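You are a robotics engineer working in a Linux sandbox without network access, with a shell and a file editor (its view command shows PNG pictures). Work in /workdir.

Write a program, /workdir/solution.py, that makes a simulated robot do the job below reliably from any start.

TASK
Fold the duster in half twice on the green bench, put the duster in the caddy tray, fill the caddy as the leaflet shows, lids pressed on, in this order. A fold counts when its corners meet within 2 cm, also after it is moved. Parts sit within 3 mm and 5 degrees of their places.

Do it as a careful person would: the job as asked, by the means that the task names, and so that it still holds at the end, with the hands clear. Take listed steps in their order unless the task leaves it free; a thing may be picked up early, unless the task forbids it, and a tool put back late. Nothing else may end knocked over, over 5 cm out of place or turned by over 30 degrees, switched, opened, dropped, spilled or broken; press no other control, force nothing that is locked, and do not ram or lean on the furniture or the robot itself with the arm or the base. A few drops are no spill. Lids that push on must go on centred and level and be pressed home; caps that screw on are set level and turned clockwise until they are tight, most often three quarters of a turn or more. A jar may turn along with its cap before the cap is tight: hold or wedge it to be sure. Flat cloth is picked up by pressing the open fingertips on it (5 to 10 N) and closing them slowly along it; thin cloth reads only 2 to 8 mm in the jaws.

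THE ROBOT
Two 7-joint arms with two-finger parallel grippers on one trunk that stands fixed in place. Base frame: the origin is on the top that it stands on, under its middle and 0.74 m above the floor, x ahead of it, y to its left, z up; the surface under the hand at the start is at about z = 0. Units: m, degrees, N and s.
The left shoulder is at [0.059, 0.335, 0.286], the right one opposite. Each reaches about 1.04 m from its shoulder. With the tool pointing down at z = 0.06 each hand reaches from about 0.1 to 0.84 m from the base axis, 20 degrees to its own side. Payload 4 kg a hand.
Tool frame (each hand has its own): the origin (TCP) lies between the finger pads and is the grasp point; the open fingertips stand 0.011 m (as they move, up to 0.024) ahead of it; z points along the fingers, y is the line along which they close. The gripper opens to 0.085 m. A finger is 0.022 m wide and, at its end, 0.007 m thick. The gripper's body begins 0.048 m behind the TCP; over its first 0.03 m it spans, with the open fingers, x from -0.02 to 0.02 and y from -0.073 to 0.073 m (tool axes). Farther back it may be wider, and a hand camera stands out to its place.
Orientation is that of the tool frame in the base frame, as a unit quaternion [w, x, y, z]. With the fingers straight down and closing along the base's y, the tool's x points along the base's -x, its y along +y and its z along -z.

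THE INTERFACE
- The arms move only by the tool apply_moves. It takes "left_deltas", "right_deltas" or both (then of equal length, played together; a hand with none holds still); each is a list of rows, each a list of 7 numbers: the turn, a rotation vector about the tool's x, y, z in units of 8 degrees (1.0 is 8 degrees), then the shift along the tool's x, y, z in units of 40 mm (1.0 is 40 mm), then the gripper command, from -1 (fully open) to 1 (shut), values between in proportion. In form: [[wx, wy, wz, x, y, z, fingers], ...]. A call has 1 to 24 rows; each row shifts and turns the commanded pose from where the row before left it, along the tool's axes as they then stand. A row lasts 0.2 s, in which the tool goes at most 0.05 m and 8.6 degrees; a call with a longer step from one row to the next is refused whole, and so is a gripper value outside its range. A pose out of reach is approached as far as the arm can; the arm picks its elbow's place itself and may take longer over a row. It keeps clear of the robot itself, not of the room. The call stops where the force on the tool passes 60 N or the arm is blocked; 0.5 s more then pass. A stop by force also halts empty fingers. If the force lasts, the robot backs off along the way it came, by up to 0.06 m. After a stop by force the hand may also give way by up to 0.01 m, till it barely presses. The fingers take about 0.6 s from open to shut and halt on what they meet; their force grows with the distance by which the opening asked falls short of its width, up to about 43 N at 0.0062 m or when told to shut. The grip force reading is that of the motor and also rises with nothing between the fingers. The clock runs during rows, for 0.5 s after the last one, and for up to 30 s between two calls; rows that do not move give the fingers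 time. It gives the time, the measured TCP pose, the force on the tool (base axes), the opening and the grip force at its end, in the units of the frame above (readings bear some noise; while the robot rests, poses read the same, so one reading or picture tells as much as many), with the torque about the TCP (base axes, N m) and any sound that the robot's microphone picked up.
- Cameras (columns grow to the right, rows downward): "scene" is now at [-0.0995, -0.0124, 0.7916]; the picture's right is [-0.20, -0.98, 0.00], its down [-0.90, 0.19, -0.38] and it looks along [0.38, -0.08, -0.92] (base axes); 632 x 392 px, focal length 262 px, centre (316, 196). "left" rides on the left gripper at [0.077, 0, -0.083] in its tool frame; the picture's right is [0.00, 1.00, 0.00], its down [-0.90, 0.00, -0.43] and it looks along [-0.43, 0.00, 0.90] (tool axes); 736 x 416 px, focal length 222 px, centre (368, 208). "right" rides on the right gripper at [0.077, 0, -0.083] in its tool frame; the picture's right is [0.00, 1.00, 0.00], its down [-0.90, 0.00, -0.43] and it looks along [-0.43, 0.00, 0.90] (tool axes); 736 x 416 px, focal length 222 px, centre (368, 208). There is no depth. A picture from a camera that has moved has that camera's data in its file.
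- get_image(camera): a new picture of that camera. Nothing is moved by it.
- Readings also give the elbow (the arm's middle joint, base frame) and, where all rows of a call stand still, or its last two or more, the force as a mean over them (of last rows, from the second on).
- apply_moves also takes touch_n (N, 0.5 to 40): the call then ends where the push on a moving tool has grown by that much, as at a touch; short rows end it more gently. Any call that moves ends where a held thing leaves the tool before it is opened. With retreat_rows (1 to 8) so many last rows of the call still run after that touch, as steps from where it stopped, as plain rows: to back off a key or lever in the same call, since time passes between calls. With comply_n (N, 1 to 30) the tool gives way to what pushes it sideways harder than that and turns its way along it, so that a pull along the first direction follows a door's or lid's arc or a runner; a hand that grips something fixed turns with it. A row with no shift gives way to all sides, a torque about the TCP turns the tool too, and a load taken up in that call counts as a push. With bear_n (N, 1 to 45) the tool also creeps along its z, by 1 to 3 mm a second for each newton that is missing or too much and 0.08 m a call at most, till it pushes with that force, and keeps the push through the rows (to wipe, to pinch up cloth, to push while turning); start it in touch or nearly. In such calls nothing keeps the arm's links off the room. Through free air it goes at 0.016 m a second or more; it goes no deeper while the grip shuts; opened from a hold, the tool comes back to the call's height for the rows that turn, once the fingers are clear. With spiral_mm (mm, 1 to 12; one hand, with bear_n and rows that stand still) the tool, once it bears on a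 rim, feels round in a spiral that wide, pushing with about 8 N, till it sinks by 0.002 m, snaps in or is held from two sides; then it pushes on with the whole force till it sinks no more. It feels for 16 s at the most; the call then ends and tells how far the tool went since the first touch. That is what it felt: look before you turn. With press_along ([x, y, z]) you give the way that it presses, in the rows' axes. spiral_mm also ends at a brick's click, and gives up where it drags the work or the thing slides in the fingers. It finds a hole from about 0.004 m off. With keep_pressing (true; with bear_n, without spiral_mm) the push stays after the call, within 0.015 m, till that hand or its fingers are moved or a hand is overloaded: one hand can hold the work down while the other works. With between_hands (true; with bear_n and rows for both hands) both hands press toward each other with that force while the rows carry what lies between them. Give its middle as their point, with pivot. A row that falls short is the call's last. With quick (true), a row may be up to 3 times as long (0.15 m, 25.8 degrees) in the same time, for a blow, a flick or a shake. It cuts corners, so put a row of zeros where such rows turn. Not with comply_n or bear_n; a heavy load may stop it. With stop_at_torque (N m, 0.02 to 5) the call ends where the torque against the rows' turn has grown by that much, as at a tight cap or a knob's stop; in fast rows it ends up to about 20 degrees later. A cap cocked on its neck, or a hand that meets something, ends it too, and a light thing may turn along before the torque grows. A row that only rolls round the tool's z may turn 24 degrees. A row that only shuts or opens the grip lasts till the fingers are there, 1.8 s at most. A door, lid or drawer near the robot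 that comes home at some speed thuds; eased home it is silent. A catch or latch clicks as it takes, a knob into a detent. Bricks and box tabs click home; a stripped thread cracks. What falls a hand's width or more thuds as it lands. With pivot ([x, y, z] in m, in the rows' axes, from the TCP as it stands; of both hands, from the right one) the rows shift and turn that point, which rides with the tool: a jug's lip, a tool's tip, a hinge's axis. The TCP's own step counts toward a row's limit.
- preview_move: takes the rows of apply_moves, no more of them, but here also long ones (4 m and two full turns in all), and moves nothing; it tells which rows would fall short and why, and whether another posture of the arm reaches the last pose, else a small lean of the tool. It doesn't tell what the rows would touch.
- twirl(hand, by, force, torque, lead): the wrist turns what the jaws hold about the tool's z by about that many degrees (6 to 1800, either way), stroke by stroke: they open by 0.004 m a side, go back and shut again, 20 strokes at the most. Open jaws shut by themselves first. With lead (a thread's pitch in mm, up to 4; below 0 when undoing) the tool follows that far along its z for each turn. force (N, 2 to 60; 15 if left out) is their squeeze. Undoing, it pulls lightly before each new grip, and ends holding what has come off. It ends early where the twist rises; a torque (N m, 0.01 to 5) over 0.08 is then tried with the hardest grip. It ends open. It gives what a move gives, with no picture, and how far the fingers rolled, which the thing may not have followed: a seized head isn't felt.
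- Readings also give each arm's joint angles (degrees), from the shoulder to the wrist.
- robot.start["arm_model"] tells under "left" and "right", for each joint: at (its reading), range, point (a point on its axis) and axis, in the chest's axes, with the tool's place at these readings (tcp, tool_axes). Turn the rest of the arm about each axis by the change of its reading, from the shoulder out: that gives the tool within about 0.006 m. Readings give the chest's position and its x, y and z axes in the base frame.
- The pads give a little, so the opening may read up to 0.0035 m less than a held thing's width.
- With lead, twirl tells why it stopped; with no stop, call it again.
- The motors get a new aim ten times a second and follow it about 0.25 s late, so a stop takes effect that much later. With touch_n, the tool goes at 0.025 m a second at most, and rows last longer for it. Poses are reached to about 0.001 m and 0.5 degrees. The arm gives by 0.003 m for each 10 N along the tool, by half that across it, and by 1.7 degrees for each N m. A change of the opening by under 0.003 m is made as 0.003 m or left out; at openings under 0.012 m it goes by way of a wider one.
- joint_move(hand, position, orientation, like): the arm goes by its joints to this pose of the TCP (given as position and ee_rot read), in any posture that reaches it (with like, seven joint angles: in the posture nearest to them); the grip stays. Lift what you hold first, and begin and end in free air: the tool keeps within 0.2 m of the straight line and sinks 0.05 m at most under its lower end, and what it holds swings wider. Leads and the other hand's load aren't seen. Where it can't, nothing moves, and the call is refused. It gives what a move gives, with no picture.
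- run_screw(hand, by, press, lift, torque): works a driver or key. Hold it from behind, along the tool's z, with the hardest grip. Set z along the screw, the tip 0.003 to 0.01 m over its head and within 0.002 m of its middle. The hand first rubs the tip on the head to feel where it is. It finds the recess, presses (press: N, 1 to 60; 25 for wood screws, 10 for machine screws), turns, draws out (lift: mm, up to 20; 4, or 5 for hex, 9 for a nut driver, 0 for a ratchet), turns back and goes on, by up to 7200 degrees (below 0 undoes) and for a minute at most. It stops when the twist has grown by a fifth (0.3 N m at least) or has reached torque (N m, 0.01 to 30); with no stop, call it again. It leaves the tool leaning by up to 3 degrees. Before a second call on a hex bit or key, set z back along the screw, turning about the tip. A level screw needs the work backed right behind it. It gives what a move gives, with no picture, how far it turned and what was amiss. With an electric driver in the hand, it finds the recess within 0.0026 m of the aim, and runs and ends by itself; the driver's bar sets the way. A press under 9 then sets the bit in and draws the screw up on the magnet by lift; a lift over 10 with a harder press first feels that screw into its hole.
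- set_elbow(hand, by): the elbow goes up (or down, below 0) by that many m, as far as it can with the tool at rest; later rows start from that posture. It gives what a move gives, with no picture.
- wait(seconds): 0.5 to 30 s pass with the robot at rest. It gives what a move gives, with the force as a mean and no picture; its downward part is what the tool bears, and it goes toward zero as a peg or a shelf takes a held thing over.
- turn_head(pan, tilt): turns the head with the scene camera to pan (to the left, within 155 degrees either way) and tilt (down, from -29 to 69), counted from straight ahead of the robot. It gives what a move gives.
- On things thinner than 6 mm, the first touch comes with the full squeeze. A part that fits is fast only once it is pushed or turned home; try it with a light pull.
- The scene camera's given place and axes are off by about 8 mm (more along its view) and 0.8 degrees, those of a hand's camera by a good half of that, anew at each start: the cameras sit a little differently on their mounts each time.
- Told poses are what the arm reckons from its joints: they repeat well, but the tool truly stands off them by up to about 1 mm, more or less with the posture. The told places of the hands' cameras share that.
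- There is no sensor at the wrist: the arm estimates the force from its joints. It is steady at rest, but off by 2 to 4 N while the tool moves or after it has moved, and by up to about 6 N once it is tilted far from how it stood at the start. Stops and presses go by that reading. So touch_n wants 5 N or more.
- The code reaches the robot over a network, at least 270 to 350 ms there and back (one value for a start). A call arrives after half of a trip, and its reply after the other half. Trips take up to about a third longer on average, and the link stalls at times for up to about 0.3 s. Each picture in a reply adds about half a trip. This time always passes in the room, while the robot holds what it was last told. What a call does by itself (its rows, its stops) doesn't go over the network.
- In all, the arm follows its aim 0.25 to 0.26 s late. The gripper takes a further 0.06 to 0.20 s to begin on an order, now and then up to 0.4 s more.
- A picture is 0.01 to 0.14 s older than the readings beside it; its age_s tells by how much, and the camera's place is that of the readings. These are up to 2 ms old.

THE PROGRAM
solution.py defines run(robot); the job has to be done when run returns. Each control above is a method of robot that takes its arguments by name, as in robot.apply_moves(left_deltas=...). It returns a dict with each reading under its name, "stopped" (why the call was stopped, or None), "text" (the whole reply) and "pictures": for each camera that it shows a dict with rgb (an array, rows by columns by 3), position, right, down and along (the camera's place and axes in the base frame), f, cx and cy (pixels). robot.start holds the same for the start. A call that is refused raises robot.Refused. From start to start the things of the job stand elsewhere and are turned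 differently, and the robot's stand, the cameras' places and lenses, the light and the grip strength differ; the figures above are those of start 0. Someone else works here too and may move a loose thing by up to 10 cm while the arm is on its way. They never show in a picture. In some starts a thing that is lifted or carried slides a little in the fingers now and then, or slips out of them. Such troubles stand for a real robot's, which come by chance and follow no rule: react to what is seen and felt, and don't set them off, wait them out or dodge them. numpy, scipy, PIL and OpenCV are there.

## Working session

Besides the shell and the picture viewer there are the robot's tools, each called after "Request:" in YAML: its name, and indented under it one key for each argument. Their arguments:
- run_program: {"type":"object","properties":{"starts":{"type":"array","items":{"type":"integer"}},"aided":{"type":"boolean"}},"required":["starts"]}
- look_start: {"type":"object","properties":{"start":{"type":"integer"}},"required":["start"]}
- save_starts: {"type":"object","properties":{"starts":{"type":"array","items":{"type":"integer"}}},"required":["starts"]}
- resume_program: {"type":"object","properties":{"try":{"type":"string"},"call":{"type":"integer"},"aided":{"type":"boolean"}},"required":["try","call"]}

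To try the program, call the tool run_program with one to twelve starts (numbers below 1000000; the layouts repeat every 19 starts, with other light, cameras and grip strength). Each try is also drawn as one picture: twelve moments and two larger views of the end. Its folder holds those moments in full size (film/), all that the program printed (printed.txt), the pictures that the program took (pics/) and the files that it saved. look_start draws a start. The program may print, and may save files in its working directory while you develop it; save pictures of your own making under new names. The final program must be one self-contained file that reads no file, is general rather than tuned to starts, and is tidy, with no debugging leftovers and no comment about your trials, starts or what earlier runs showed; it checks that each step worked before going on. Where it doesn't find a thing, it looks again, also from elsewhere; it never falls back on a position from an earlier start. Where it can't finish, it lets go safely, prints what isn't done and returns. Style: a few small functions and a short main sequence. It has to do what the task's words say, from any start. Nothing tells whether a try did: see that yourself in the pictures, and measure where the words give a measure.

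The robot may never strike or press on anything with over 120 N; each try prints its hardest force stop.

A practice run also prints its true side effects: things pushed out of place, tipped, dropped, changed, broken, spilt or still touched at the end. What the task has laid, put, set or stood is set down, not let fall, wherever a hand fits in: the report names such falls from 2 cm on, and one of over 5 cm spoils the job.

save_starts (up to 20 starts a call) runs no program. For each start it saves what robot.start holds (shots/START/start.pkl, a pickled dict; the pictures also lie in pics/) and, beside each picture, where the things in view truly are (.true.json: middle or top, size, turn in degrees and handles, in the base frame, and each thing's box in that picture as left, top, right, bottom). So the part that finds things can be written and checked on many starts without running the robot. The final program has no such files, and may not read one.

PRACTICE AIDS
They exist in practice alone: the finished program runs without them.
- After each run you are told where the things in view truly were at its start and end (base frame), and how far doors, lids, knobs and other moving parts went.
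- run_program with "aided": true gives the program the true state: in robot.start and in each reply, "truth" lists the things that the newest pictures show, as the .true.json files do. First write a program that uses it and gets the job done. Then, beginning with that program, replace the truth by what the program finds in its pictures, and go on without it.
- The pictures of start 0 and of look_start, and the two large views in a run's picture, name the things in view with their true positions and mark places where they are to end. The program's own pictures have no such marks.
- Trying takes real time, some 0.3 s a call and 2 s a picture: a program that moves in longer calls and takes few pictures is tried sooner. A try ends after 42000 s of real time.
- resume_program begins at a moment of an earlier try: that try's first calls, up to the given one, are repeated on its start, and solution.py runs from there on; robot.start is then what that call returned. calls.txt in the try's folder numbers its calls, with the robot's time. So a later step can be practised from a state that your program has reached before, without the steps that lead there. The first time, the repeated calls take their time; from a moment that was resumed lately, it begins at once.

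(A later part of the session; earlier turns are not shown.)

```bash
cd /workdir && wc -l src/*.py && cat src/85_cloth.py
```

```text
   120 src/10_geom.py
   117 src/20_arm.py
   247 src/30_rig.py
   117 src/40_see.py
   141 src/45_shape.py
    83 src/50_caddy.py
   156 src/55_parts.py
   151 src/60_plan.py
   151 src/70_fill.py
   207 src/80_cloth_see.py
   438 src/85_cloth.py
    66 src/90_main.py
  1994 total


# ---------------------------------------------------------------- handling the duster

TRAY = np.array([0, 0.079, 0.018])    # the middle of the tray's floor on the caddy


def beside(rig, x, y):
    """A place on the bench: x ahead of the robot, y to the left of the caddy's middle."""
    return np.array([x, rig.room.board[1, 3] + y, 0])


def on_bench(rig, view):
    return ground(rig, view.middle[None])[0] == 0


def over_tray(rig, points):
    return (np.abs(apply(inv(rig.room.caddy), points) - TRAY)[..., :2] < 0.108).all()


def stand_back(rig, y):
    rig.travel("right", pose(apply(rig.room.board, (-0.04, y, 0.2)), downward(-120)))


def stand_aside(rig):
    rig.travel("left", pose(beside(rig, 0.42, 0.5) + 0.25 * Z, downward(250, 25)))


def overview(rig, middle):
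    """Look at the whole duster from two places above it."""
    stand_back(rig, min(0.05, middle[1] - rig.room.board[1, 3] - 0.33))
    rig.jaws({"left": FULL_OPEN})
    for _ in range(3):
        spots = [level(middle, 0.25) + (-0.025, y, 0) for y in (-0.06, 0.06)]
        pictures = []
        for spot in sorted(spots, key=lambda spot: norm(spot - rig.tool("left")[:3, 3])):
            rig.travel("left", pose(spot.clip((0.3, -1, 0), (0.48, 1, 1)), downward(200, -15)))
            pictures.append(look(rig, "left"))
        view = TopView(pictures, middle)
        if over_tray(rig, view.middle):
            view = TopView(pictures, middle, height=0.022)
        if view.whole:
            return view
        middle = view.middle
    raise Trouble("the duster is partly hidden")


def holding(rig, holds, square=False):
    """Poses for a series of holds. The hands keep their slants, so they do not twist the cloth that they grip."""
    stances, shortfall = rig.stances(holds, square)
    if shortfall > 0.015:
        raise NoRoom("the hands have no room there")
    return stances


def upright(rig, tips, yaws, square=False):
    """The poses that put the fingertips of the left hand, or of both, on these points from above."""
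    return holding(rig, [{hand: (tip, yaw, 0, 0) for hand, tip, yaw in zip(HANDS, tips, yaws)}], square)[0]


def abreast(middle, height, line, close, tilt=0):
    """A hold for both hands at the ends of a line from the right one to the left one. Close together, both cameras stand outside.

    A tilt moves the wrists to the right of that line."""
    left, right = level(middle, height) + np.outer([0.5, -0.5], line)
    if close:
        return {"left": (left, bearing(line) + 180, 6, -tilt), "right": (right, bearing(line), 6, tilt)}
    return {"left": (left, bearing(line) + 180, 3, -tilt), "right": (right, bearing(line) + 180, -3, -tilt)}


def tips_of(rig, hands=HANDS):
    return np.array([apply(rig.tool(h), Z * fingertip(0)) for h in hands])


def carry(rig, stances, speed=0.1):
    """Move through these poses, and make sure that the cloth is still held."""
    rig.glide({h: [s[h] for s in stances] for h in stances[0]}, speed)
    if min(rig.width(h) for h in stances[0]) < 0.0008:
        raise Trouble("the duster is not in the fingers")


def come_down(rig, view, grips, onward, opening):
    """Bring the fingertips down on the cloth, unless it has moved since it was seen."""
    low = {h: shifted(f, Z * (0.005 + 0.011 * abs(f[2, 0]))) for h, f in grips.items()}
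    rig.jaws(dict.fromkeys(grips, min(opening, 0.025)))
    apart = {h: 0.03 * unit(level(f[:3, 3] - np.mean(list(grips.values()), axis=0)[:3, 3])) for h, f in grips.items()}
    rig.line_up({h: [shifted(low[h], 0.05 * Z + apart[h]), low[h], *(s[h] for s in onward)] for h in grips})
    hand = min(grips)
    close = TopView([look(rig, hand)], apply(grips[hand], Z * fingertip(0)), 0.04)
    agreement = np.mean((view.at(view.mask, close.points(np.argwhere(close.seen))) > 0.5) == close.mask[close.seen])
    log('  agree', round(agreement, 2))
    if agreement < 0.75:
        raise Trouble("the duster has moved")
    rig.jaws(dict.fromkeys(grips, opening))
    rig.glide({h: [low[h] @ pose(Z * (fingertip(0) - fingertip(opening)))] for h in grips}, 0.08)


def rub(rig, hands, opening, force, goals=None):
    """Press the fingertips on the cloth and close or open them slowly along it; the hands may meanwhile move to given poses."""
    start, count = rig.command(hands[0]), round(abs(rig.opening[hands[0]] - opening) / 0.0045)
    rig.opening.update(dict.fromkeys(hands, opening))
    rows = {h: np.c_[np.zeros((count + 4, 6)), np.pad(np.linspace(start, rig.command(h), count), (3, 1), "edge")] for h in hands}
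    for hand in goals or ():
        move = inv(rig.tool(hand)) @ goals[hand]
        rows[hand][4:-1, :6] = np.r_[Rotation.from_matrix(move[:3, :3]).as_rotvec(degrees=True) / 8, move[:3, 3] / 0.04] / (count - 1)
    with suppress(Slipped):    # layers that shift between the fingers
        rig.play(rows, bear_n=force)


def shut_on(rig, hands, force, goals=None):
    rub(rig, hands, 0, force, goals)
    rig.play(dict.fromkeys(hands, [[0] * 6 + [1]]))
    log('  shut', rig.robot.n, [(rig.width(h), round(angle_between(rig.tool(h)[:3, 2], -Z))) for h in hands])
    if min(rig.width(h) for h in hands) < 0.0008:
        raise Trouble("the fingers closed on nothing")


def on_top(rig, hands, force):
    """The reading at which hands that now touch nothing will press with this force."""
    return force + max(0, *(-rig.force(h) @ rig.tool(h)[:3, 2] for h in hands))


def pinch(rig, view, grips, onward):
    """Bring the open fingertips down to the cloth and take hold of it."""
    come_down(rig, view, grips, onward, 0.045)
    shut_on(rig, list(grips), 8)
    cnote(rig, 'pinched', grips)


def release(rig, stances, opening=0.016):
    """Open the fingers a little and move them off the cloth through these poses."""
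    rig.jaws(dict.fromkeys(stances[0], opening), 3)
    try:
        rig.glide({h: [s[h] for s in stances] for h in stances[0]}, 0.05)
    except Slipped:    # cloth that still leant on a finger
        rig.glide({h: [s[h] for s in stances[-2:]] for h in stances[0]}, 0.05)


def stepped(stance, *steps):
    return [{hand: shifted(frame, step) for hand, frame in stance.items()} for step in steps]


def drag_along(rig, view, spot, goal):
    """Press the shut fingertips on the cloth and draw it along the bench."""
    if ground(rig, spot[None])[0] > 0:
        raise NoRoom("that part of the duster is not on the bench")
    yaw = (bearing(spot - view.middle) - 35) % 180 + 125
    start, end = (upright(rig, [level(p, 0.001)], [yaw]) for p in (spot, goal))
    come_down(rig, view, start, [end], 0)
    rig.play({"left": [[0] * 6 + [1]] * 6}, bear_n=8)
    rig.glide({"left": [end["left"]]}, 0.09, bear_n=8)
    cnote(rig, 'slid', ['left'])
    rig.glide({"left": [shifted(rig.tool("left"), 0.07 * Z)]}, 0.08)


def draw_out(rig, view):
    """Draw the duster along by a corner, which pulls out what lies loose or trails under it. A heap is drawn away from the robot."""
    goals = [beside(rig, *place) for place in ((0.65, 0.35), (0.65, 0.56), (0.28, 0.56), (0.26, 0.35), (0.28, 0.23), (0.42, 0.23))]
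    choices = [(corner, goal, 1.6 if corner.hemmed else 0.6 + 0.4 * view.hemmed_at(corner.point)) for corner in view.corners for goal in goals]
    choices += [(view.corner_towards(unit(level(goal - view.middle))), goal, 0.3) for goal in goals]
    choices += [(corner, (corner.point + 0.12 * unit(corner.point - view.middle)).clip(beside(rig, 0.25, 0.215), beside(rig, 0.66, 0.58)), 1.6)
                for corner in view.corners if corner.hemmed and view.open]

    def promise(corner, goal, worth):
        way = level(goal - corner.point)
        outward = np.interp(angle_between(way, corner.point - view.middle), [50 + 30 * view.heaped, 90], [1, 0])
        loose = 5 + 1000 * view.slack(corner) if view.open else 50 + 300 * view.heaped * unit(way)[0]
        return worth * outward * (loose + np.maximum(-view.folds() @ unit(way), 0).sum()) * min(norm(way), 0.24)

    for corner, goal, _ in sorted(choices, key=lambda choice: -promise(*choice))[:12]:
        with suppress(NoRoom):
            log('  drag', mm(corner.point[:2] - beside(rig, 0, 0)[:2]), mm(goal[:2] - beside(rig, 0, 0)[:2]))
            drag_along(rig, view, corner.point + 0.014 * unit(corner.sides.sum(axis=0)), goal)
            return level(goal) + 0.13 * unit(level(view.middle - goal))
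    raise NoRoom("the duster is out of reach")


def push_in(rig, view):
    """Push the duster inward where it is tucked under. What lies below clings to the bench and rolls out."""
    edge, inward = view.tuck()
    log('ACT B')
    drag_along(rig, view, edge + 0.012 * inward, edge + 0.082 * inward)
    return view.middle


def roomiest(rig, view):
    """The spot on the duster where the fingers have most room."""
    spots = view.points(np.argwhere(grown(view.mask, -12))[::50])
    return spots[np.argmax(rig.gaps(spots[:, None] * [1, 1, 0] + 0.05 * Z, 0).clip(max=0.045) - 0.02 * norm(beside(rig, 0.3, 0.4) - spots))]


def hang(rig, spot, yaw):
    """Lift the duster by one spot till it falls open, and trail it onto the bench."""
    spot = level(spot, ground(rig, spot[None])[0] + 0.04)
    trail = [(beside(rig, x, y) + z * Z, 270, 0, roll) for x, y, z, roll in
             ((0.27, 0.42, 0.39, 0), (0.28, 0.42, 0.335, 0), (0.58, 0.39, 0.04, 30), (0.65, 0.38, 0.008, 35))]
    above, *moves = (holding(rig, [{"left": hold}])[0] for hold in [(spot, yaw, 0, 0), (level(spot, 0.15), yaw, 0, 0), *trail])
    rig.jaws({"left": 0.035})
    rig.travel("left", above["left"], *(move["left"] for move in moves))
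    rig.glide({"left": [shifted(above["left"], -0.055 * Z)]}, 0.015, touch_n=6)
    shut_on(rig, ["left"], 7)
    log('ACT H%d' % yaw + mm([rig.width('left') * 10]))
    carry(rig, moves[:2], 0.15)
    cnote(rig, 'hung', ['left'])
    carry(rig, moves[2:], 0.12)
    release(rig, stepped(moves[-1], 0.06 * Z), 0.025)
    return beside(rig, 0.48, 0.4)


def edge_pairs(view, fussy):
    """Pairs of corners or of other points on one edge, for the left and the right hand. The best come first."""
    ends, pairs = [c for c in view.corners if c.hemmed], []
    if not (fussy and view.heaped):
        ends += view.hem_ends()
    for left, right in itertools.permutations(ends, 2):
        line, whole = left.point - right.point, left.hemmed and right.hemmed
        (a, a_in), (b, b_in) = left.sides_by(-line), right.sides_by(line)
        if (0.115 + 0.015 * fussy < norm(line) < 0.31 and -10 < bearing(line) < 150 and max(angle_between([a, -b], -line)) < 40
                and a_in @ b_in > 0 and (whole or view.one_hem(left.point, right.point))):
            if (plain := view.plain(left, a, a_in) and view.plain(right, b, b_in)) or not fussy:
                pairs.append((abs(bearing(line) - 90) / 100 - 0.2 * a_in[0] - 2 * plain - whole - 6 * norm(line), left, right))
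    return [pair[1:] for pair in sorted(pairs, key=lambda pair: pair[0])[:10]]


def stretch(rig, held, widest):
    """Part the hands until the cloth between them is taut; gives a span that is just short of that."""
    if not rig.glide({h: [frame] for h, frame in held(widest).items()}, 0.02, touch_n=7):
        return widest
    span = norm(np.subtract(*tips_of(rig))) - 0.008
    carry(rig, [held(span)])
    return span


def smooth_out(rig, way):
    """Open the pinches on the bench, so that the fingertips wipe them flat."""
    rub(rig, HANDS, 0.045, on_top(rig, HANDS, 4), {h: shifted(rig.tool(h), 0.022 * way) for h in HANDS})
    with suppress(Slipped):
        rig.glide({h: [shifted(rig.tool(h), 0.02 * Z)] for h in HANDS}, 0.05)
    rig.glide({h: [raised(rig.tool(h), 0.085)] for h in HANDS}, 0.08)


def spread(rig, view, left, right):
    """Hang the duster up by two points near one edge, and lay it out flat. At the end the hands go back, so that the edge falls forward."""
    line = left.point - right.point
    sides = np.array([left.sides_by(-line), right.sides_by(line)])
    tips = np.array([level(left.point), level(right.point)]) + 0.02 * sides[:, 0] + 0.045 * sides[:, 1]
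    whole, close, first = left.hemmed and right.hemmed, norm(tips[0] - tips[1]) < 0.125, norm(tips[0] - tips[1])
    first, widest = np.clip(first, 0.15 * whole, 0.244), 0.244
    yaws = np.array([bearing(line) + (bearing(side) - bearing(line) + 90) % 180 + 90 for side in sides[:, 0]]) - [0, 180 * close]
    way = heading(5) * np.sign(np.cross(line, sides[:, 1].sum(axis=0))[2])
    start = np.minimum(beside(rig, 0.44, 0.455), (1, 0.305, 0)) - 0.195 * way

    def held(span, *path):
        return holding(rig, [abreast(start + gone * way, height, span * heading(95), close) for gone, height in path], square=len(path) > 1)

    def top(span):
        return held(span, (0, 0.282))[0]

    def down(span):
        return [*(held(span, point)[0] for point in ((0.005, 0.242), (0.04, 0.217), (0.08, 0.187))),
                *held(span, (0.235, 0.055), (0.275, 0.042), (0.272, 0.03), (0.247, 0.006), (0.269, 0.006))]

    midway = holding(rig, [abreast((tips.mean(axis=0) + start) / 2, 0.19, first * unit(unit(line) + Y), close)])[0]
    up = [upright(rig, tips + 0.04 * Z, yaws), midway, top(first)]
    onward = [*up, top(widest), *down(widest)]
    pinch(rig, view, upright(rig, tips, yaws, square=True), onward)
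    log('ACT', ('S' if whole else f's{first * 100:.0f}') + f"{'+' if way[0] > 0 else '-'}" + mm([rig.width(h) * 10 for h in HANDS]))
    carry(rig, up, 0.12)
    span = stretch(rig, top, widest) if first < widest - 0.01 else widest
    cnote(rig, f'up {first:.3f} {span:.3f} {way[0]:.0f}', HANDS)
    carry(rig, down(span)[:-1])
    smooth_out(rig, way)
    return start + 0.2 * way


def halving(rig, tips, end, angle):
    """Poses that grip the cloth at both ends of a line across its middle, lift it, lay it down on its side, and leave it.

    It lands at a slant and is dragged to its end, so that its layers stay taut."""
    middle, line, back = tips.mean(axis=0), tips[0] - tips[1], heading(angle + 90)
    start, close, turned = end + 0.19 * back, norm(line) < 0.135, norm(line) * heading(angle)
    trail = (0.19, 0.165, 17), (0.18, 0.142, 17), (0.125, 0.12, 17), (0.095, 0.096, 25), (0.04, 0.04, 35), (0, 0.013, 35)
    path = [(middle, 0, line, 0), (middle, 0.05, line, 0), ((middle + start) / 2, 0.17, line, 8),
            (start, 0.17, norm(line) * unit(line + turned), 17), *((end + left * back, height, turned, tilt) for left, height, tilt in trail)]
    grips, *moves = holding(rig, [abreast(*place, close, tilt) for *place, tilt in path], square=True)
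    log('  leans', [round(np.degrees(np.arcsin(f[:3, 2] @ unit(line)))) for f in grips.values()])
    return grips, moves[:4], moves[4:], stepped(moves[-1], -0.022 * back, 0.02 * Z - 0.022 * back, 0.06 * Z)


def lay(rig, up, down, off):
    carry(rig, up)
    cnote(rig, 'hung', HANDS)
    carry(rig, down, 0.08)
    cnote(rig, 'laid', HANDS)
    release(rig, off)


def fold_once(rig, view):
    """Fold the duster in half: pick it up by both ends of its middle line, and lay it down on its side."""
    ends, end = view.middle_line, np.minimum(beside(rig, 0.425, 0.4), (1, 0.243, 0))
    grips, up, down, off = halving(rig, ends + np.outer([-0.02, 0.02], unit(ends[0] - ends[1])), end, 45)
    pinch(rig, view, grips, up + down + off)
    lay(rig, up, down, off)
    return end + 0.06 * heading(120)


def take_both_layers(rig, grips):
    """Pinch the doubled duster at its crease, and lift that to raise both layers into a ridge for the other hand.

    That hand starts off the middle, which leaves more of the outer layer on the side that has to go round underneath."""
    aside = 0.005 * unit(np.cross(Z, grips["left"][:3, 3] - grips["right"][:3, 3]))
    for hand, opening, least, forces in (("right", 0.045, 0.0022, (7, 10, 10)), ("left", 0.04, 0.0031, (5, 8, 10))):
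        for force in forces:
            rig.jaws({hand: opening})
            if hand == "left":
                for mover, step in (("right", 0.03 * Z), ("right", 0.003 * Z), ("left", 0.005 * Z + aside)):
                    rig.glide({mover: [shifted(grips[mover], step)]}, 0.05)
            shut_on(rig, [hand], force := on_top(rig, [hand], force), {hand: shifted(rig.tool(hand), -aside * (hand == "left"))})
            if rig.width(hand) >= least:
                break
            log('ACT regrip' + hand[0])
            rub(rig, [hand], opening, force)
            rig.glide({hand: [shifted(grips[hand], (0.04 if hand == "left" else 0.006) * Z)]}, 0.05)
        else:
            raise Trouble("the fingers hold only one layer of the duster")
    cnote(rig, 'pinched', HANDS)


def fold_again(rig, view):
    """Fold the doubled duster across."""
    ends = (view.quad + np.roll(view.quad, -1, axis=0))[np.argsort(view.size)[2:]] / 2
    ends, end = ends[np.argsort(ends @ view.folds().sum(axis=0))], beside(rig, (rig.room.board[0, 3] + 0.39) / 2, 0.31)
    grips, up, down, off = halving(rig, ends + np.outer([-0.025, 0.012], unit(ends[0] - ends[1])), end, 88)
    come_down(rig, view, grips, up + down + off, 0.045)
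    rig.glide({"left": [shifted(rig.tool("left"), 0.04 * Z)]}, 0.08)
    take_both_layers(rig, grips)
    lay(rig, up, down, off)
    return end + 0.06 * heading(170)


def stow(rig, view):
    """Draw the folded duster into the tray by the corner at which all its layers are joined."""
    corner = view.quad[np.argmax(view.quad @ view.folds().sum(axis=0))]
    way = unit(level(corner - view.middle))

    def held(point, height, angle, tilt):
        return {"right": (level(point, height), angle + 270, 0, -tilt)}

    path = (-0.1, 0.175, 0.09, -70, 20), (-0.08, 0.072, 0.09, -62, 25), (0.002, 0.031, 0.06, -34, 28), (0.05, 0.022, 0.031, -38, 25)
    grip, shut, *moves = holding(rig, [held(corner - 0.009 * way, 0, bearing(way), 5), held(corner - 0.027 * way, 0.005, bearing(way), 15),
                                       held(corner, 0.03, bearing(way), 15),
                                       *(held(apply(rig.room.caddy, (x, y, 0)), *rest) for x, y, *rest in path)], square=True)
    off = stepped(moves[-1], 0.008 * heading(-45), 0.012 * heading(-45) + 0.02 * Z, 0.06 * Z)
    stand_aside(rig)
    come_down(rig, view, grip, moves + off, 0.042)
    shut_on(rig, ["right"], 5, shut)
    carry(rig, moves[:3], 0.08)
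    carry(rig, moves[3:], 0.07)
    cnote(rig, 'laid', ["right"], 'right')
    release(rig, off)
    return apply(rig.room.caddy, TRAY)


def put_down(rig):
    """Lower whatever the fingers still hold, and let go of it."""
    with suppress(Trouble):
        if hands := [h for h in HANDS if rig.opening[h] == 0 and rig.width(h) > 0.0008]:
            if (drop := tips_of(rig, hands)[:, 2].min() - 0.012) > 0.003:
                rig.glide({h: [shifted(rig.tool(h), -drop * Z)] for h in hands}, 0.025, touch_n=6)
    for hand in HANDS:
        let_go(rig, hand)


def lift_open(rig, view, attempt):
    """Open the duster by lifting it: by two corners, or by one, or else by any spot."""
    if on_bench(rig, view):
        for left, right in edge_pairs(view, True):
            if left.hemmed and right.hemmed:
                with suppress(NoRoom):
                    return spread(rig, view, left, right)
        for corner in sorted(view.corners, key=lambda c: -sum(view.plain(c, *sides) for sides in (c.sides, c.sides[::-1]))):
            if corner.hemmed:
                with suppress(NoRoom):
                    inward = unit(corner.sides.sum(axis=0))
                    return hang(rig, corner.point + 0.028 * inward, (bearing(inward) - 35) % 180 + 125)
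    with suppress(NoRoom):
        return hang(rig, roomiest(rig, view), 200)
    return draw_out(rig, view)


def flatten_and_fold(rig, view, attempt):
    """Drag the duster about for as long as that opens it further, and fold it once it lies flat. If it will not, lift it."""
    widest, idle = view.area, 0
    while on_bench(rig, view):
        if view.middle_line is not None and view.flaws() <= (idle > 2) * (1 + (attempt > 4)):
            with suppress(NoRoom):
                return fold_once(rig, view)
        if idle > (4 if view.open and view.hem_depth() < 0.02 else 0):
            break
        with suppress(NoRoom):
            view = overview(rig, (push_in if idle % 2 and view.tuck() else draw_out)(rig, view))
            vnote(rig, view)
        widest, idle = max(widest, view.area), 0 if view.area > widest + 0.03 else idle + 1
    return lift_open(rig, view, attempt)


def advance(rig, view, attempt):
    """Take the next step with the duster, going by how it lies. Gives where it should be afterwards."""
    if view.layers and on_bench(rig, view):
        with suppress(NoRoom):
            return stow(rig, view) if view.layers == 4 else fold_again(rig, view)
    return flatten_and_fold(rig, view, attempt)


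def spot_duster(rig):
    """Roughly where the duster is, by the head's camera."""
    for pan in (None, 25, -25, 60, -60):
        if pan:
            rig.state = rig.robot.turn_head(pan=pan, tilt=66)
        with suppress(Trouble):
            return TopView([look(rig, "scene")], beside(rig, 0.42, 0.1), 0.65).middle
    raise Trouble("the duster is not in view")


def do_duster(rig, middle):
    """Spread the duster, fold it twice and put it in the tray; what is seen to have gone wrong is done again."""
    for attempt in range(24):
        try:
            middle, view = None, overview(rig, spot_duster(rig) if middle is None else middle)
            vnote(rig, view)
            if view.layers == 4 and over_tray(rig, view.quad):
                return
            middle = advance(rig, view, attempt)
        except Trouble as trouble:
            log('TROUBLE', trouble)
            print(f"duster: {trouble}; trying again")
            put_down(rig)
    raise Trouble("the duster is not folded and in the tray")
```

```bash
cd /workdir && cat src/20_arm.py src/30_rig.py
```

```text
# ---------------------------------------------------------------- the arms and the room

FULL_OPEN = 0.085


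def fingertip(opening):
    """How far the fingertips stand ahead of the TCP."""
    return float(np.interp(opening, [0, 0.02, 0.04, 0.06, 0.075, 0.085], [0.0245, 0.0242, 0.0227, 0.0195, 0.0153, 0.011]))


def hand_balls(opening):
    """The gripper and its camera as balls (x, y, z, radius) in the tool frame."""
    half, tip = opening / 2, fingertip(opening)
    finger = [(x, half + 0.004 + 0.12 * back, tip - 0.004 - back, 0.004 + 0.12 * back)
              for back in (0, 0.008, 0.017, 0.027) for x in (-0.007 + 0.12 * back, 0.007 - 0.12 * back)]
    finger += [(0, half + 0.014, tip - 0.045, 0.015), (0, 0.034 + half / 2, tip - 0.07, 0.017),
               (0, 0.05, -0.078, 0.02), (0.05, 0.028, -0.16, 0.032), (0.085, 0.01, -0.09, 0.027)]
    finger = np.array(finger)
    return np.vstack([finger, finger * [1, -1, 1, 1], [(0, 0, -0.085, 0.039), (0, 0, -0.125, 0.042)]])


class Arm:
    """Kinematics of one arm; every method takes whole batches of joint angles."""

    def __init__(self, model, chest):
        self.zero = np.radians(model["at"])
        self.low, self.high = np.radians(model["range"]).T
        self.points, self.axes = np.add(model["point"], chest), unit(model["axis"])
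        self.tool = pose(np.add(model["tcp"], chest), Rotation.from_matrix(np.transpose(model["tool_axes"])).as_matrix())
        self.twists = np.zeros((7, 4, 4))
        self.twists[:, :3, :3] = np.cross(np.eye(3), self.axes[:, None])
        self.twists[:, :3, 3] = np.cross(self.points, self.axes)

    def forward(self, q):
        angle = (q - self.zero)[..., None, None]
        links = np.eye(4) + np.sin(angle) * self.twists + (1 - np.cos(angle)) * (self.twists @ self.twists)
        for i in range(1, 7):
            links[:, i] = links[:, i - 1] @ links[:, i]
        points = (links[..., :3, :3] @ self.points[..., None])[..., 0] + links[..., :3, 3]
        return links[:, 6] @ self.tool, points, (links[..., :3, :3] @ self.axes[..., None])[..., 0]

    def solve(self, goal, q, rounds):
        """Move the joints as little as possible towards the goal, as the arm itself does."""
        for _ in range(rounds):
            tool, points, axes = self.forward(q)
            twist = Rotation.from_matrix(goal[:3, :3] @ np.swapaxes(tool[:, :3, :3], 1, 2)).as_rotvec()
            error = np.c_[goal[:3, 3] - tool[:, :3, 3], 0.3 * twist]
            if norm(error).max() < 3e-4:
                break
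            effect = np.concatenate([np.cross(axes, tool[:, None, :3, 3] - points), 0.3 * axes], axis=2)
            step = (effect @ np.linalg.solve(np.swapaxes(effect, 1, 2) @ effect + 1e-4 * np.eye(6), error[..., None]))[..., 0]
            q = np.clip(q + step / np.maximum(1, np.abs(step).max(1, keepdims=True) / 0.4), self.low, self.high)
        return q, norm(error) < 1e-3

    def postures(self, goal):
        """A spread of elbow-up postures that reach the goal."""
        seeds = np.random.default_rng(0).uniform([-90, 10, -60, 60, -120, -20, -170], [90, 60, 60, 120, 120, 90, 170], (60, 7))
        q, reached = self.solve(goal, np.radians(seeds), 30)
        return q[reached & (self.forward(q)[1][:, 3, 2] > 0.33)]

    def slack(self, q):
        """Degrees left to the nearest joint stop or to the stretched elbow."""
        left = np.degrees(np.minimum(q - self.low, self.high - q))
        return (left - [8, 5, 8, 3, 8, 5, 8]).min(axis=-1).clip(max=np.degrees(q[..., 3]) - 18)

    def elbow_up(self, tools):
        """Shoulder, elbow and wrist for tool poses, with the elbow as high as it goes."""
        shoulder, wrist = self.points[1], apply(tools, [(0, 0, -0.31)])[:, 0]
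        upper, fore = norm(self.points[[3, 5]] - self.points[[1, 3]])
        span, along = norm(wrist - shoulder)[:, None], unit(wrist - shoulder)
        ahead = (upper ** 2 - fore ** 2 + span ** 2) / (2 * span)
        aside = unit(Z - along[:, 2:] * along) * np.sqrt(np.maximum(upper ** 2 - ahead ** 2, 0))
        return np.stack([shoulder + 0 * wrist, shoulder + ahead * along + aside, wrist], axis=1)


def arm_balls(joints, tool, hand):
    """The links from shoulder over elbow to wrist, and the hand, as balls: centres per posture, and radii."""
    ends = np.concatenate([joints, apply(tool, [(0, 0, -0.142)])], axis=1)
    share = np.linspace(0, 1, 7)[:, None]
    links = [ends[:, k, None] * (1 - share) + ends[:, k + 1, None] * share for k in range(3)]
    radii = np.r_[np.linspace(0.06, 0.072, 7), np.linspace(0.06, 0.046, 7), np.linspace(0.05, 0.045, 7), hand[:, 3]]
    return np.concatenate(links + [apply(tool, hand[:, :3])], axis=1), radii


def box_distance(points, low, high):
    outside = np.maximum(np.subtract(low, points), points - np.asarray(high))
    return norm(np.maximum(outside, 0)) + np.minimum(outside.max(axis=-1), 0)


@dataclass
class Room:
    """The furniture, which stands in a fixed way round the board, and the caddy on that board."""
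    board: np.ndarray
    caddy: np.ndarray
    leaflet: tuple = (-0.33, 0.28)    # from where to where along the bench the leaflet may stand

    def distance(self, points):
        p, c = points - self.board[:3, 3], (points - self.caddy[:3, 3]) @ self.caddy[:3, :3]
        boxes = [(p, (0.028, -0.6, 0.66), (0.4, 0.49, 2)),                                                       # wall shelves
                 (p, (0.12, 0.42, 0.60), (0.4, 0.47, 2)), (p, (0.12, -0.44, 0.60), (0.4, -0.39, 2)),             # their brackets
                 (p, (0.14, 0.77, -1), (0.4, 1.3, 0.27)), (p, (-0.2, 0.66, -1), (0.07, 0.75, 0.02)),             # the next table's things
                 (p, (-0.21, -0.283, -1), (0.11, 0.187, 0.012)), (c, (-0.098, -0.18, -1), (0.098, 0.0, 0.028)),  # board, deck
                 (c, (-0.098, -0.022, -1), (0.098, -0.016, 0.04)), (c, (-0.098, 0.174, -1), (0.098, 0.18, 0.04)),    # tray walls
                 (c, (-0.098, -0.022, -1), (-0.092, 0.18, 0.04)), (c, (0.092, -0.022, -1), (0.098, 0.18, 0.04)),
                 (p, (-1, -1, 0.3), (0.4, -0.56, 2)),                                                            # room for the elbow
                 (points, (-0.2, -0.045, -1), (0.05, 0.045, 1))]                                                 # the head's post
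        leaflet = np.maximum(box_distance(p, (0.127, self.leaflet[0], -1), (0.4, self.leaflet[1], 0.27)),
                             (p - [0.127, 0, 0]) @ unit([-0.265, 0, 0.145]))
        return np.min([box_distance(*box) for box in boxes] + [leaflet, 0.37 - p[..., 0], p[..., 1] + 0.578, p[..., 2]], axis=0)


def ball_gap(centres, radii, others, other_radii):
    """Smallest gap between two sets of balls, per posture."""
    square = (centres ** 2).sum(-1)[..., None] + (others ** 2).sum(-1)[..., None, :] - 2 * centres @ np.swapaxes(others, -1, -2)
    return (np.sqrt(np.maximum(square, 0)) - radii[:, None] - other_radii).min(axis=(-1, -2))


class Rig:
    """The robot with what it knows of its surroundings: it plans, moves and looks."""

    def __init__(self, robot):
        self.robot, self.state = robot, robot.start
        self.arms = {h: Arm(robot.start["arm_model"][h], robot.start["chest position"]) for h in HANDS}
        self.opening = dict.fromkeys(HANDS, FULL_OPEN)      # the opening last asked for
        self.mount = {}                                     # corrections before and after a camera's told place
        self.white = {}                                     # each camera's white balance
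        self.room, self.parts, self.heard = None, [], []

    def tool(self, hand):
        w, x, y, z = self.state[hand + "_ee_rot"]
        return pose(self.state[hand + "_position"], Rotation.from_quat([x, y, z, w]).as_matrix())

    def joints(self, hand):
        return np.radians(self.state[hand + "_joint angles"])

    def width(self, hand):
        return self.state[hand + "_grip_width"]

    def force(self, hand):
        return np.array(self.state[hand + "_wrist_force"])

    # planning

    def body(self, hand, q):
        tool, points, _ = self.arms[hand].forward(q)
        return arm_balls(points[:, [1, 3, 5]], tool, hand_balls(self.opening[hand]))

    def gaps(self, centres, radii, ignore=()):
        """Smallest gap from sets of balls to the room and the loose things."""
        distances = [self.room.distance(centres)]
        for part in self.parts:
            if part.frame is not None and part not in ignore:
                distances.append(part.shape.solids[0].distance(apply(inv(part.frame), centres)))
        return (np.min(distances, axis=0) - radii).min(axis=-1)

    def own_gaps(self, centres, radii):
        """Smallest gap from an arm to both shoulder columns and to itself."""
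        columns = np.array([self.arms[h].points[1] - Z * z for h in HANDS for z in np.arange(0, 0.29, 0.04)])
        return np.minimum(ball_gap(centres[:, 11:], radii[11:], columns, np.full(len(columns), 0.056)),
                          ball_gap(centres[:, 21:], radii[21:], centres[:, :7], np.full(7, 0.055)))

    def clearance(self, hand, q, ignore=()):
        """Smallest gap to the room, the loose things and the robot itself, per posture. Parts or hands may be ignored."""
        centres, radii = self.body(hand, q)
        gaps, other = [self.gaps(centres, radii, ignore), self.own_gaps(centres, radii)], HANDS[hand == "left"]
        if other not in ignore:
            gaps.append(ball_gap(centres, radii + 0.01, *self.body(other, self.joints(other)[None])))
        return np.min(gaps, axis=0)

    def stances(self, holds, square):
        """Poses for a series of holds, each of which gives per hand the place of the shut fingertips, yaw, lean and roll.

        As far as reach and room demand, a hand leans and rolls further, by the same all through; a square hand only leans.
        Also gives the worst shortfall, in metres."""
        hands, shut = list(holds[0]), hand_balls(0.02)[hand_balls(0.02)[:, 2] < -0.015]

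        def poses(extra):
            return [np.array([pose(tip, downward(yaw, lean + more[0], roll + more[1])) @ pose(-Z * fingertip(0))
                              for tip, yaw, lean, roll in (hold[hand] for hold in holds)])
                    for hand, more in zip(hands, extra.reshape(-1, 2) * [1, not square])]

        def shortfalls(extra):
            bodies, short = [], []
            for hand, tools in zip(hands, poses(extra)):
                joints = self.arms[hand].elbow_up(tools)
                centres, radii = arm_balls(joints, tools, shut)
                span = norm(joints[:, 2] - joints[:, 0])
                short += [span - 0.68, 0.31 - span, 0.012 - (self.room.distance(centres) - radii).min(axis=1)]
                bodies += [centres, radii]
            return np.maximum(short + ([0.03 - ball_gap(*bodies)] if len(hands) > 1 else []), 0).ravel()

        extra = optimize.least_squares(lambda x: np.r_[x, 5000 * shortfalls(x)], np.zeros(2 * len(hands)), max_nfev=40).x
        return [dict(zip(hands, frames)) for frames in zip(*poses(extra))], shortfalls(extra).max()

    def follow(self, hand, q, rows, gap, ignore=()):
        """Trace rows from each posture; gives the postures on the way and the joint slack (below 0: no good)."""
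        arm, trace, fine = self.arms[hand], [q], np.ones(len(q), bool)
        for frame in rows[1:]:
            q = q.copy()
            if fine.any():
                q[fine], fine[fine] = arm.solve(frame, q[fine], 6)
            fine &= np.abs(q - trace[-1]).max(axis=1) < 0.45
            trace.append(q)
        trace, ramp = np.stack(trace, axis=1), 0.003 * (np.arange(len(rows)) - 2)
        slack = np.where(fine, arm.slack(trace[:, 1:]).min(axis=1), -1)
        for i in np.flatnonzero(slack > 0):
            gaps = self.clearance(hand, trace[i], ignore)
            if (gaps < np.minimum(gap, np.minimum(gaps[0] + ramp, max(gaps[-1], 0.007) + ramp[::-1]))).any():
                slack[i] = -1
        return trace, slack

    def traces(self, hand, rows, ignore=()):
        """The ways in which the arm can play these rows, best first, and their merits."""
        arm, q = self.arms[hand], self.arms[hand].postures(rows[0])
        q = q[(arm.slack(q) > 0) & (self.clearance(hand, q, ignore) > 0.002)] if len(q) else q
        if len(q) == 0:
            return q[:, None], []
        trace, slack = self.follow(hand, q, rows, -0.002, ignore)
        elbows = arm.forward(trace.reshape(-1, 7))[1][:, 3].reshape(len(q), -1, 3)
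        merit = (np.minimum(slack, 20) + 40 * elbows[:, 0, 2] + 400 * self.room.distance(elbows).min(axis=1).clip(max=0.125)
                 - 3 * np.abs(q - self.joints(hand)).max(axis=1))
        order = [i for i in np.argsort(-merit) if slack[i] > 0]
        return trace[order], merit[order]

    def way(self, hand, frames, ignore=()):
        """A clear way to the first pose, in a posture from which straight moves lead through the others, or None.

        It has three parts: straight legs, postures to swing through, and straight legs again."""
        here, q, work = self.tool(hand), self.joints(hand)[None], rough_rows(frames)[0]
        for top in (0, 0.1, 0.135, 0.17, 0.22):
            legs = [raised(here, top), raised(frames[0], top), frames[0]]
            trace, slack = self.follow(hand, q, rough_rows([here, *legs])[0], 0.012)
            if slack[0] > 0 and self.follow(hand, trace[:, -1], work, -0.002, ignore)[1][0] > 2:
                return legs, [], []
        for start, end in ((0.15, 0.15), (0.15, 0), (0, 0.15), (0.25, 0.15)):
            trace, slack = self.follow(hand, q, rough_rows([here, raised(here, start)])[0], 0.012)
            goals = self.traces(hand, rough_rows([raised(frames[0], end), *frames])[0], ignore)[0][:, 0]
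            if (slack[0] > 0 or start == 0) and (swings := self.swing_route(hand, trace[0, -1], goals)):
                return [raised(here, start)], swings, [raised(frames[0], end), frames[0]]
        return None

    def paired_postures(self, paths):
        """Postures from which both arms can play their paths together without meeting."""
        options = [self.traces(h, rows, ignore=HANDS) for h, rows in zip(HANDS, rough_rows(*(paths[h] for h in HANDS)))]
        bodies = [[self.body(h, trace[::2]) for trace in traces[:20]] for h, (traces, _) in zip(HANDS, options)]
        best, chosen = -np.inf, None
        for (i, left), (j, right) in itertools.product(*map(enumerate, bodies)):
            merit = options[0][1][i] + options[1][1][j]
            if merit + 30 > best and (gap := ball_gap(*left, *right).min()) > 0.012 and merit + min(500 * gap, 30) > best:
                best, chosen = merit + min(500 * gap, 30), {"left": options[0][0][i, 0], "right": options[1][0][j, 0]}
        return chosen

    def swing_route(self, hand, q, goals):
        """Postures, joined by clear joint moves, that lead from one to any of the goal postures."""
        if len(goals) == 0:
            return None
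        arm, rng = self.arms[hand], np.random.default_rng(1)
        gaps = [self.clearance(hand, p[None])[0] for p in (q, goals[0])]

        def clear(a, b, margin):
            path = np.linspace(a, b, 3 + int(np.abs(b - a).max() / 0.06))
            away = np.minimum(np.abs(path - q).max(axis=1), np.abs(path[:, None] - np.array(goals)).max(axis=2).min(axis=1))
            return (self.clearance(hand, path) > np.minimum(margin, min(gaps) - 0.004 + 0.1 * away)).all()

        for goal in goals[:8]:
            if clear(q, goal, 0.025):
                return [goal]
        for margin, attempt in itertools.product((0.025, 0.008), range(0, 400, 2)):
            goal = goals[attempt // 2 % min(4, len(goals))]
            middle = (q + goal) / 2 + np.radians([0, -15, 0, -10, 0, 0, 0])
            vias = [np.clip(middle + side * (goal - q) + rng.normal(0, 0.15 + attempt / 500, 7), arm.low + 0.2, arm.high - 0.2)
                    for side in ([0] if attempt < 100 else [-0.4, 0.4])]
            if all(clear(a, b, margin) for a, b in zip([q, *vias], [*vias, goal])):
                return [*vias, goal]
        return None

    # moving

    def command(self, hand):
        return 1 - 2 * self.opening[hand] / FULL_OPEN

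    def play(self, rows, **options):
        """Run rows, and make sure that nothing cut them short but a touch or a seat that they felt for."""
        for first in range(0, len(next(iter(rows.values()))), 24):
            self.state = self.robot.apply_moves(
                **{h + "_deltas": np.asarray(r, float)[first:first + 24].tolist() for h, r in rows.items()}, **options)
            self.heard.append(str(self.state.get("heard")))
            stop = self.state["stopped"] or next((f"{k}: {v}" for k, v in self.state.items() if "out of reach" in k), None)
            if stop and ("as much as was asked" in stop or "it sank" in stop):
                return True
            if stop:
                raise (Slipped if "left the tool" in stop else Trouble)(stop)
        return False

    def glide(self, paths, speed=0.15, spin=30, **options):
        """Move hands together along straight legs, starting and ending gently. Tells whether a touch ended it."""
        frames = spaced([np.array([self.tool(h), *p]) for h, p in paths.items()], speed, spin, ease="touch_n" not in options)
        rows = {}
        for hand, path in zip(paths, frames):
            steps = inv(path[:-1]) @ path[1:]
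            rows[hand] = np.c_[Rotation.from_matrix(steps[:, :3, :3]).as_rotvec(degrees=True) / 8, steps[:, :3, 3] / 0.04,
                               np.full(len(steps), self.command(hand))]
        return self.play(rows, **options)

    def jaws(self, openings, rows=1, **options):
        """Bring the fingers to these openings, spread over so many rows."""
        moves = {}
        for hand, opening in openings.items():
            before = 1 - 2 * min(self.width(hand), FULL_OPEN) / FULL_OPEN
            self.opening[hand] = opening
            moves[hand] = np.c_[np.zeros((rows, 6)), np.linspace(before, self.command(hand), rows + 1)[1:].clip(-1, 1)]
        self.play(moves, **options)

    def swing(self, hand, goal):
        """Go to a posture by the joints, in pieces short enough to stay near the straight line."""
        q = self.joints(hand)
        tools = self.arms[hand].forward(np.linspace(q, goal, 15))[0]
        line = np.linspace(tools[0, :3, 3], tools[-1, :3, 3], 15)
        if norm(tools[:, :3, 3] - line).max() > 0.14 or tools[:, 2, 3].min() < line[:, 2].min() - 0.035:
            self.swing(hand, (q + goal) / 2)
            return self.swing(hand, goal)
        x, y, z, w = Rotation.from_matrix(tools[-1, :3, :3]).as_quat().tolist()
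        try:
            self.state = self.robot.joint_move(hand=hand, position=tools[-1, :3, 3].tolist(), orientation=[w, x, y, z],
                                               like=np.degrees(goal).tolist())
        except self.robot.Refused as refusal:
            raise Trouble(f"joint move refused: {refusal}") from None
        if self.state["stopped"]:
            raise Trouble(self.state["stopped"])

    def go(self, hand, way):
        before, swings, after = way
        if len(before) and np.abs(np.array(before) - self.tool(hand)).max() > 0.002:
            self.glide({hand: before}, 0.2, 40)
        for q in swings:
            self.swing(hand, q)
        if len(after):
            self.glide({hand: after}, 0.2, 40)

    def travel(self, hand, *frames, ignore=()):
        """Go through free air to the first pose, ready to go on through the others."""
        if not (way := self.way(hand, frames, ignore)):
            raise NoRoom(f"the {hand} arm has no clear way to {frames[0][:3, 3].round(2)}")
        self.go(hand, way)

    def line_up(self, paths):
        """Bring one hand or both to the start of their paths."""
        if len(paths) == 1:
            return self.travel(*paths, *next(iter(paths.values())))
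        goals = self.paired_postures(paths)
        for hand in HANDS:
            if not goals or not (swings := self.swing_route(hand, self.joints(hand), [goals[hand]])):
                raise NoRoom("the arms cannot work together there")
            self.go(hand, ([], swings, paths[hand][:1]))

    def settle(self, hand, frame, within=0.0005):
        """Take out what is left of the error after a move."""
        for _ in range(3):
            error = inv(self.tool(hand)) @ frame
            if norm(error[:3, 3]) < within and Rotation.from_matrix(error[:3, :3]).magnitude() < 12 * within:
                return
            self.glide({hand: [frame]}, 0.05, 15)
```

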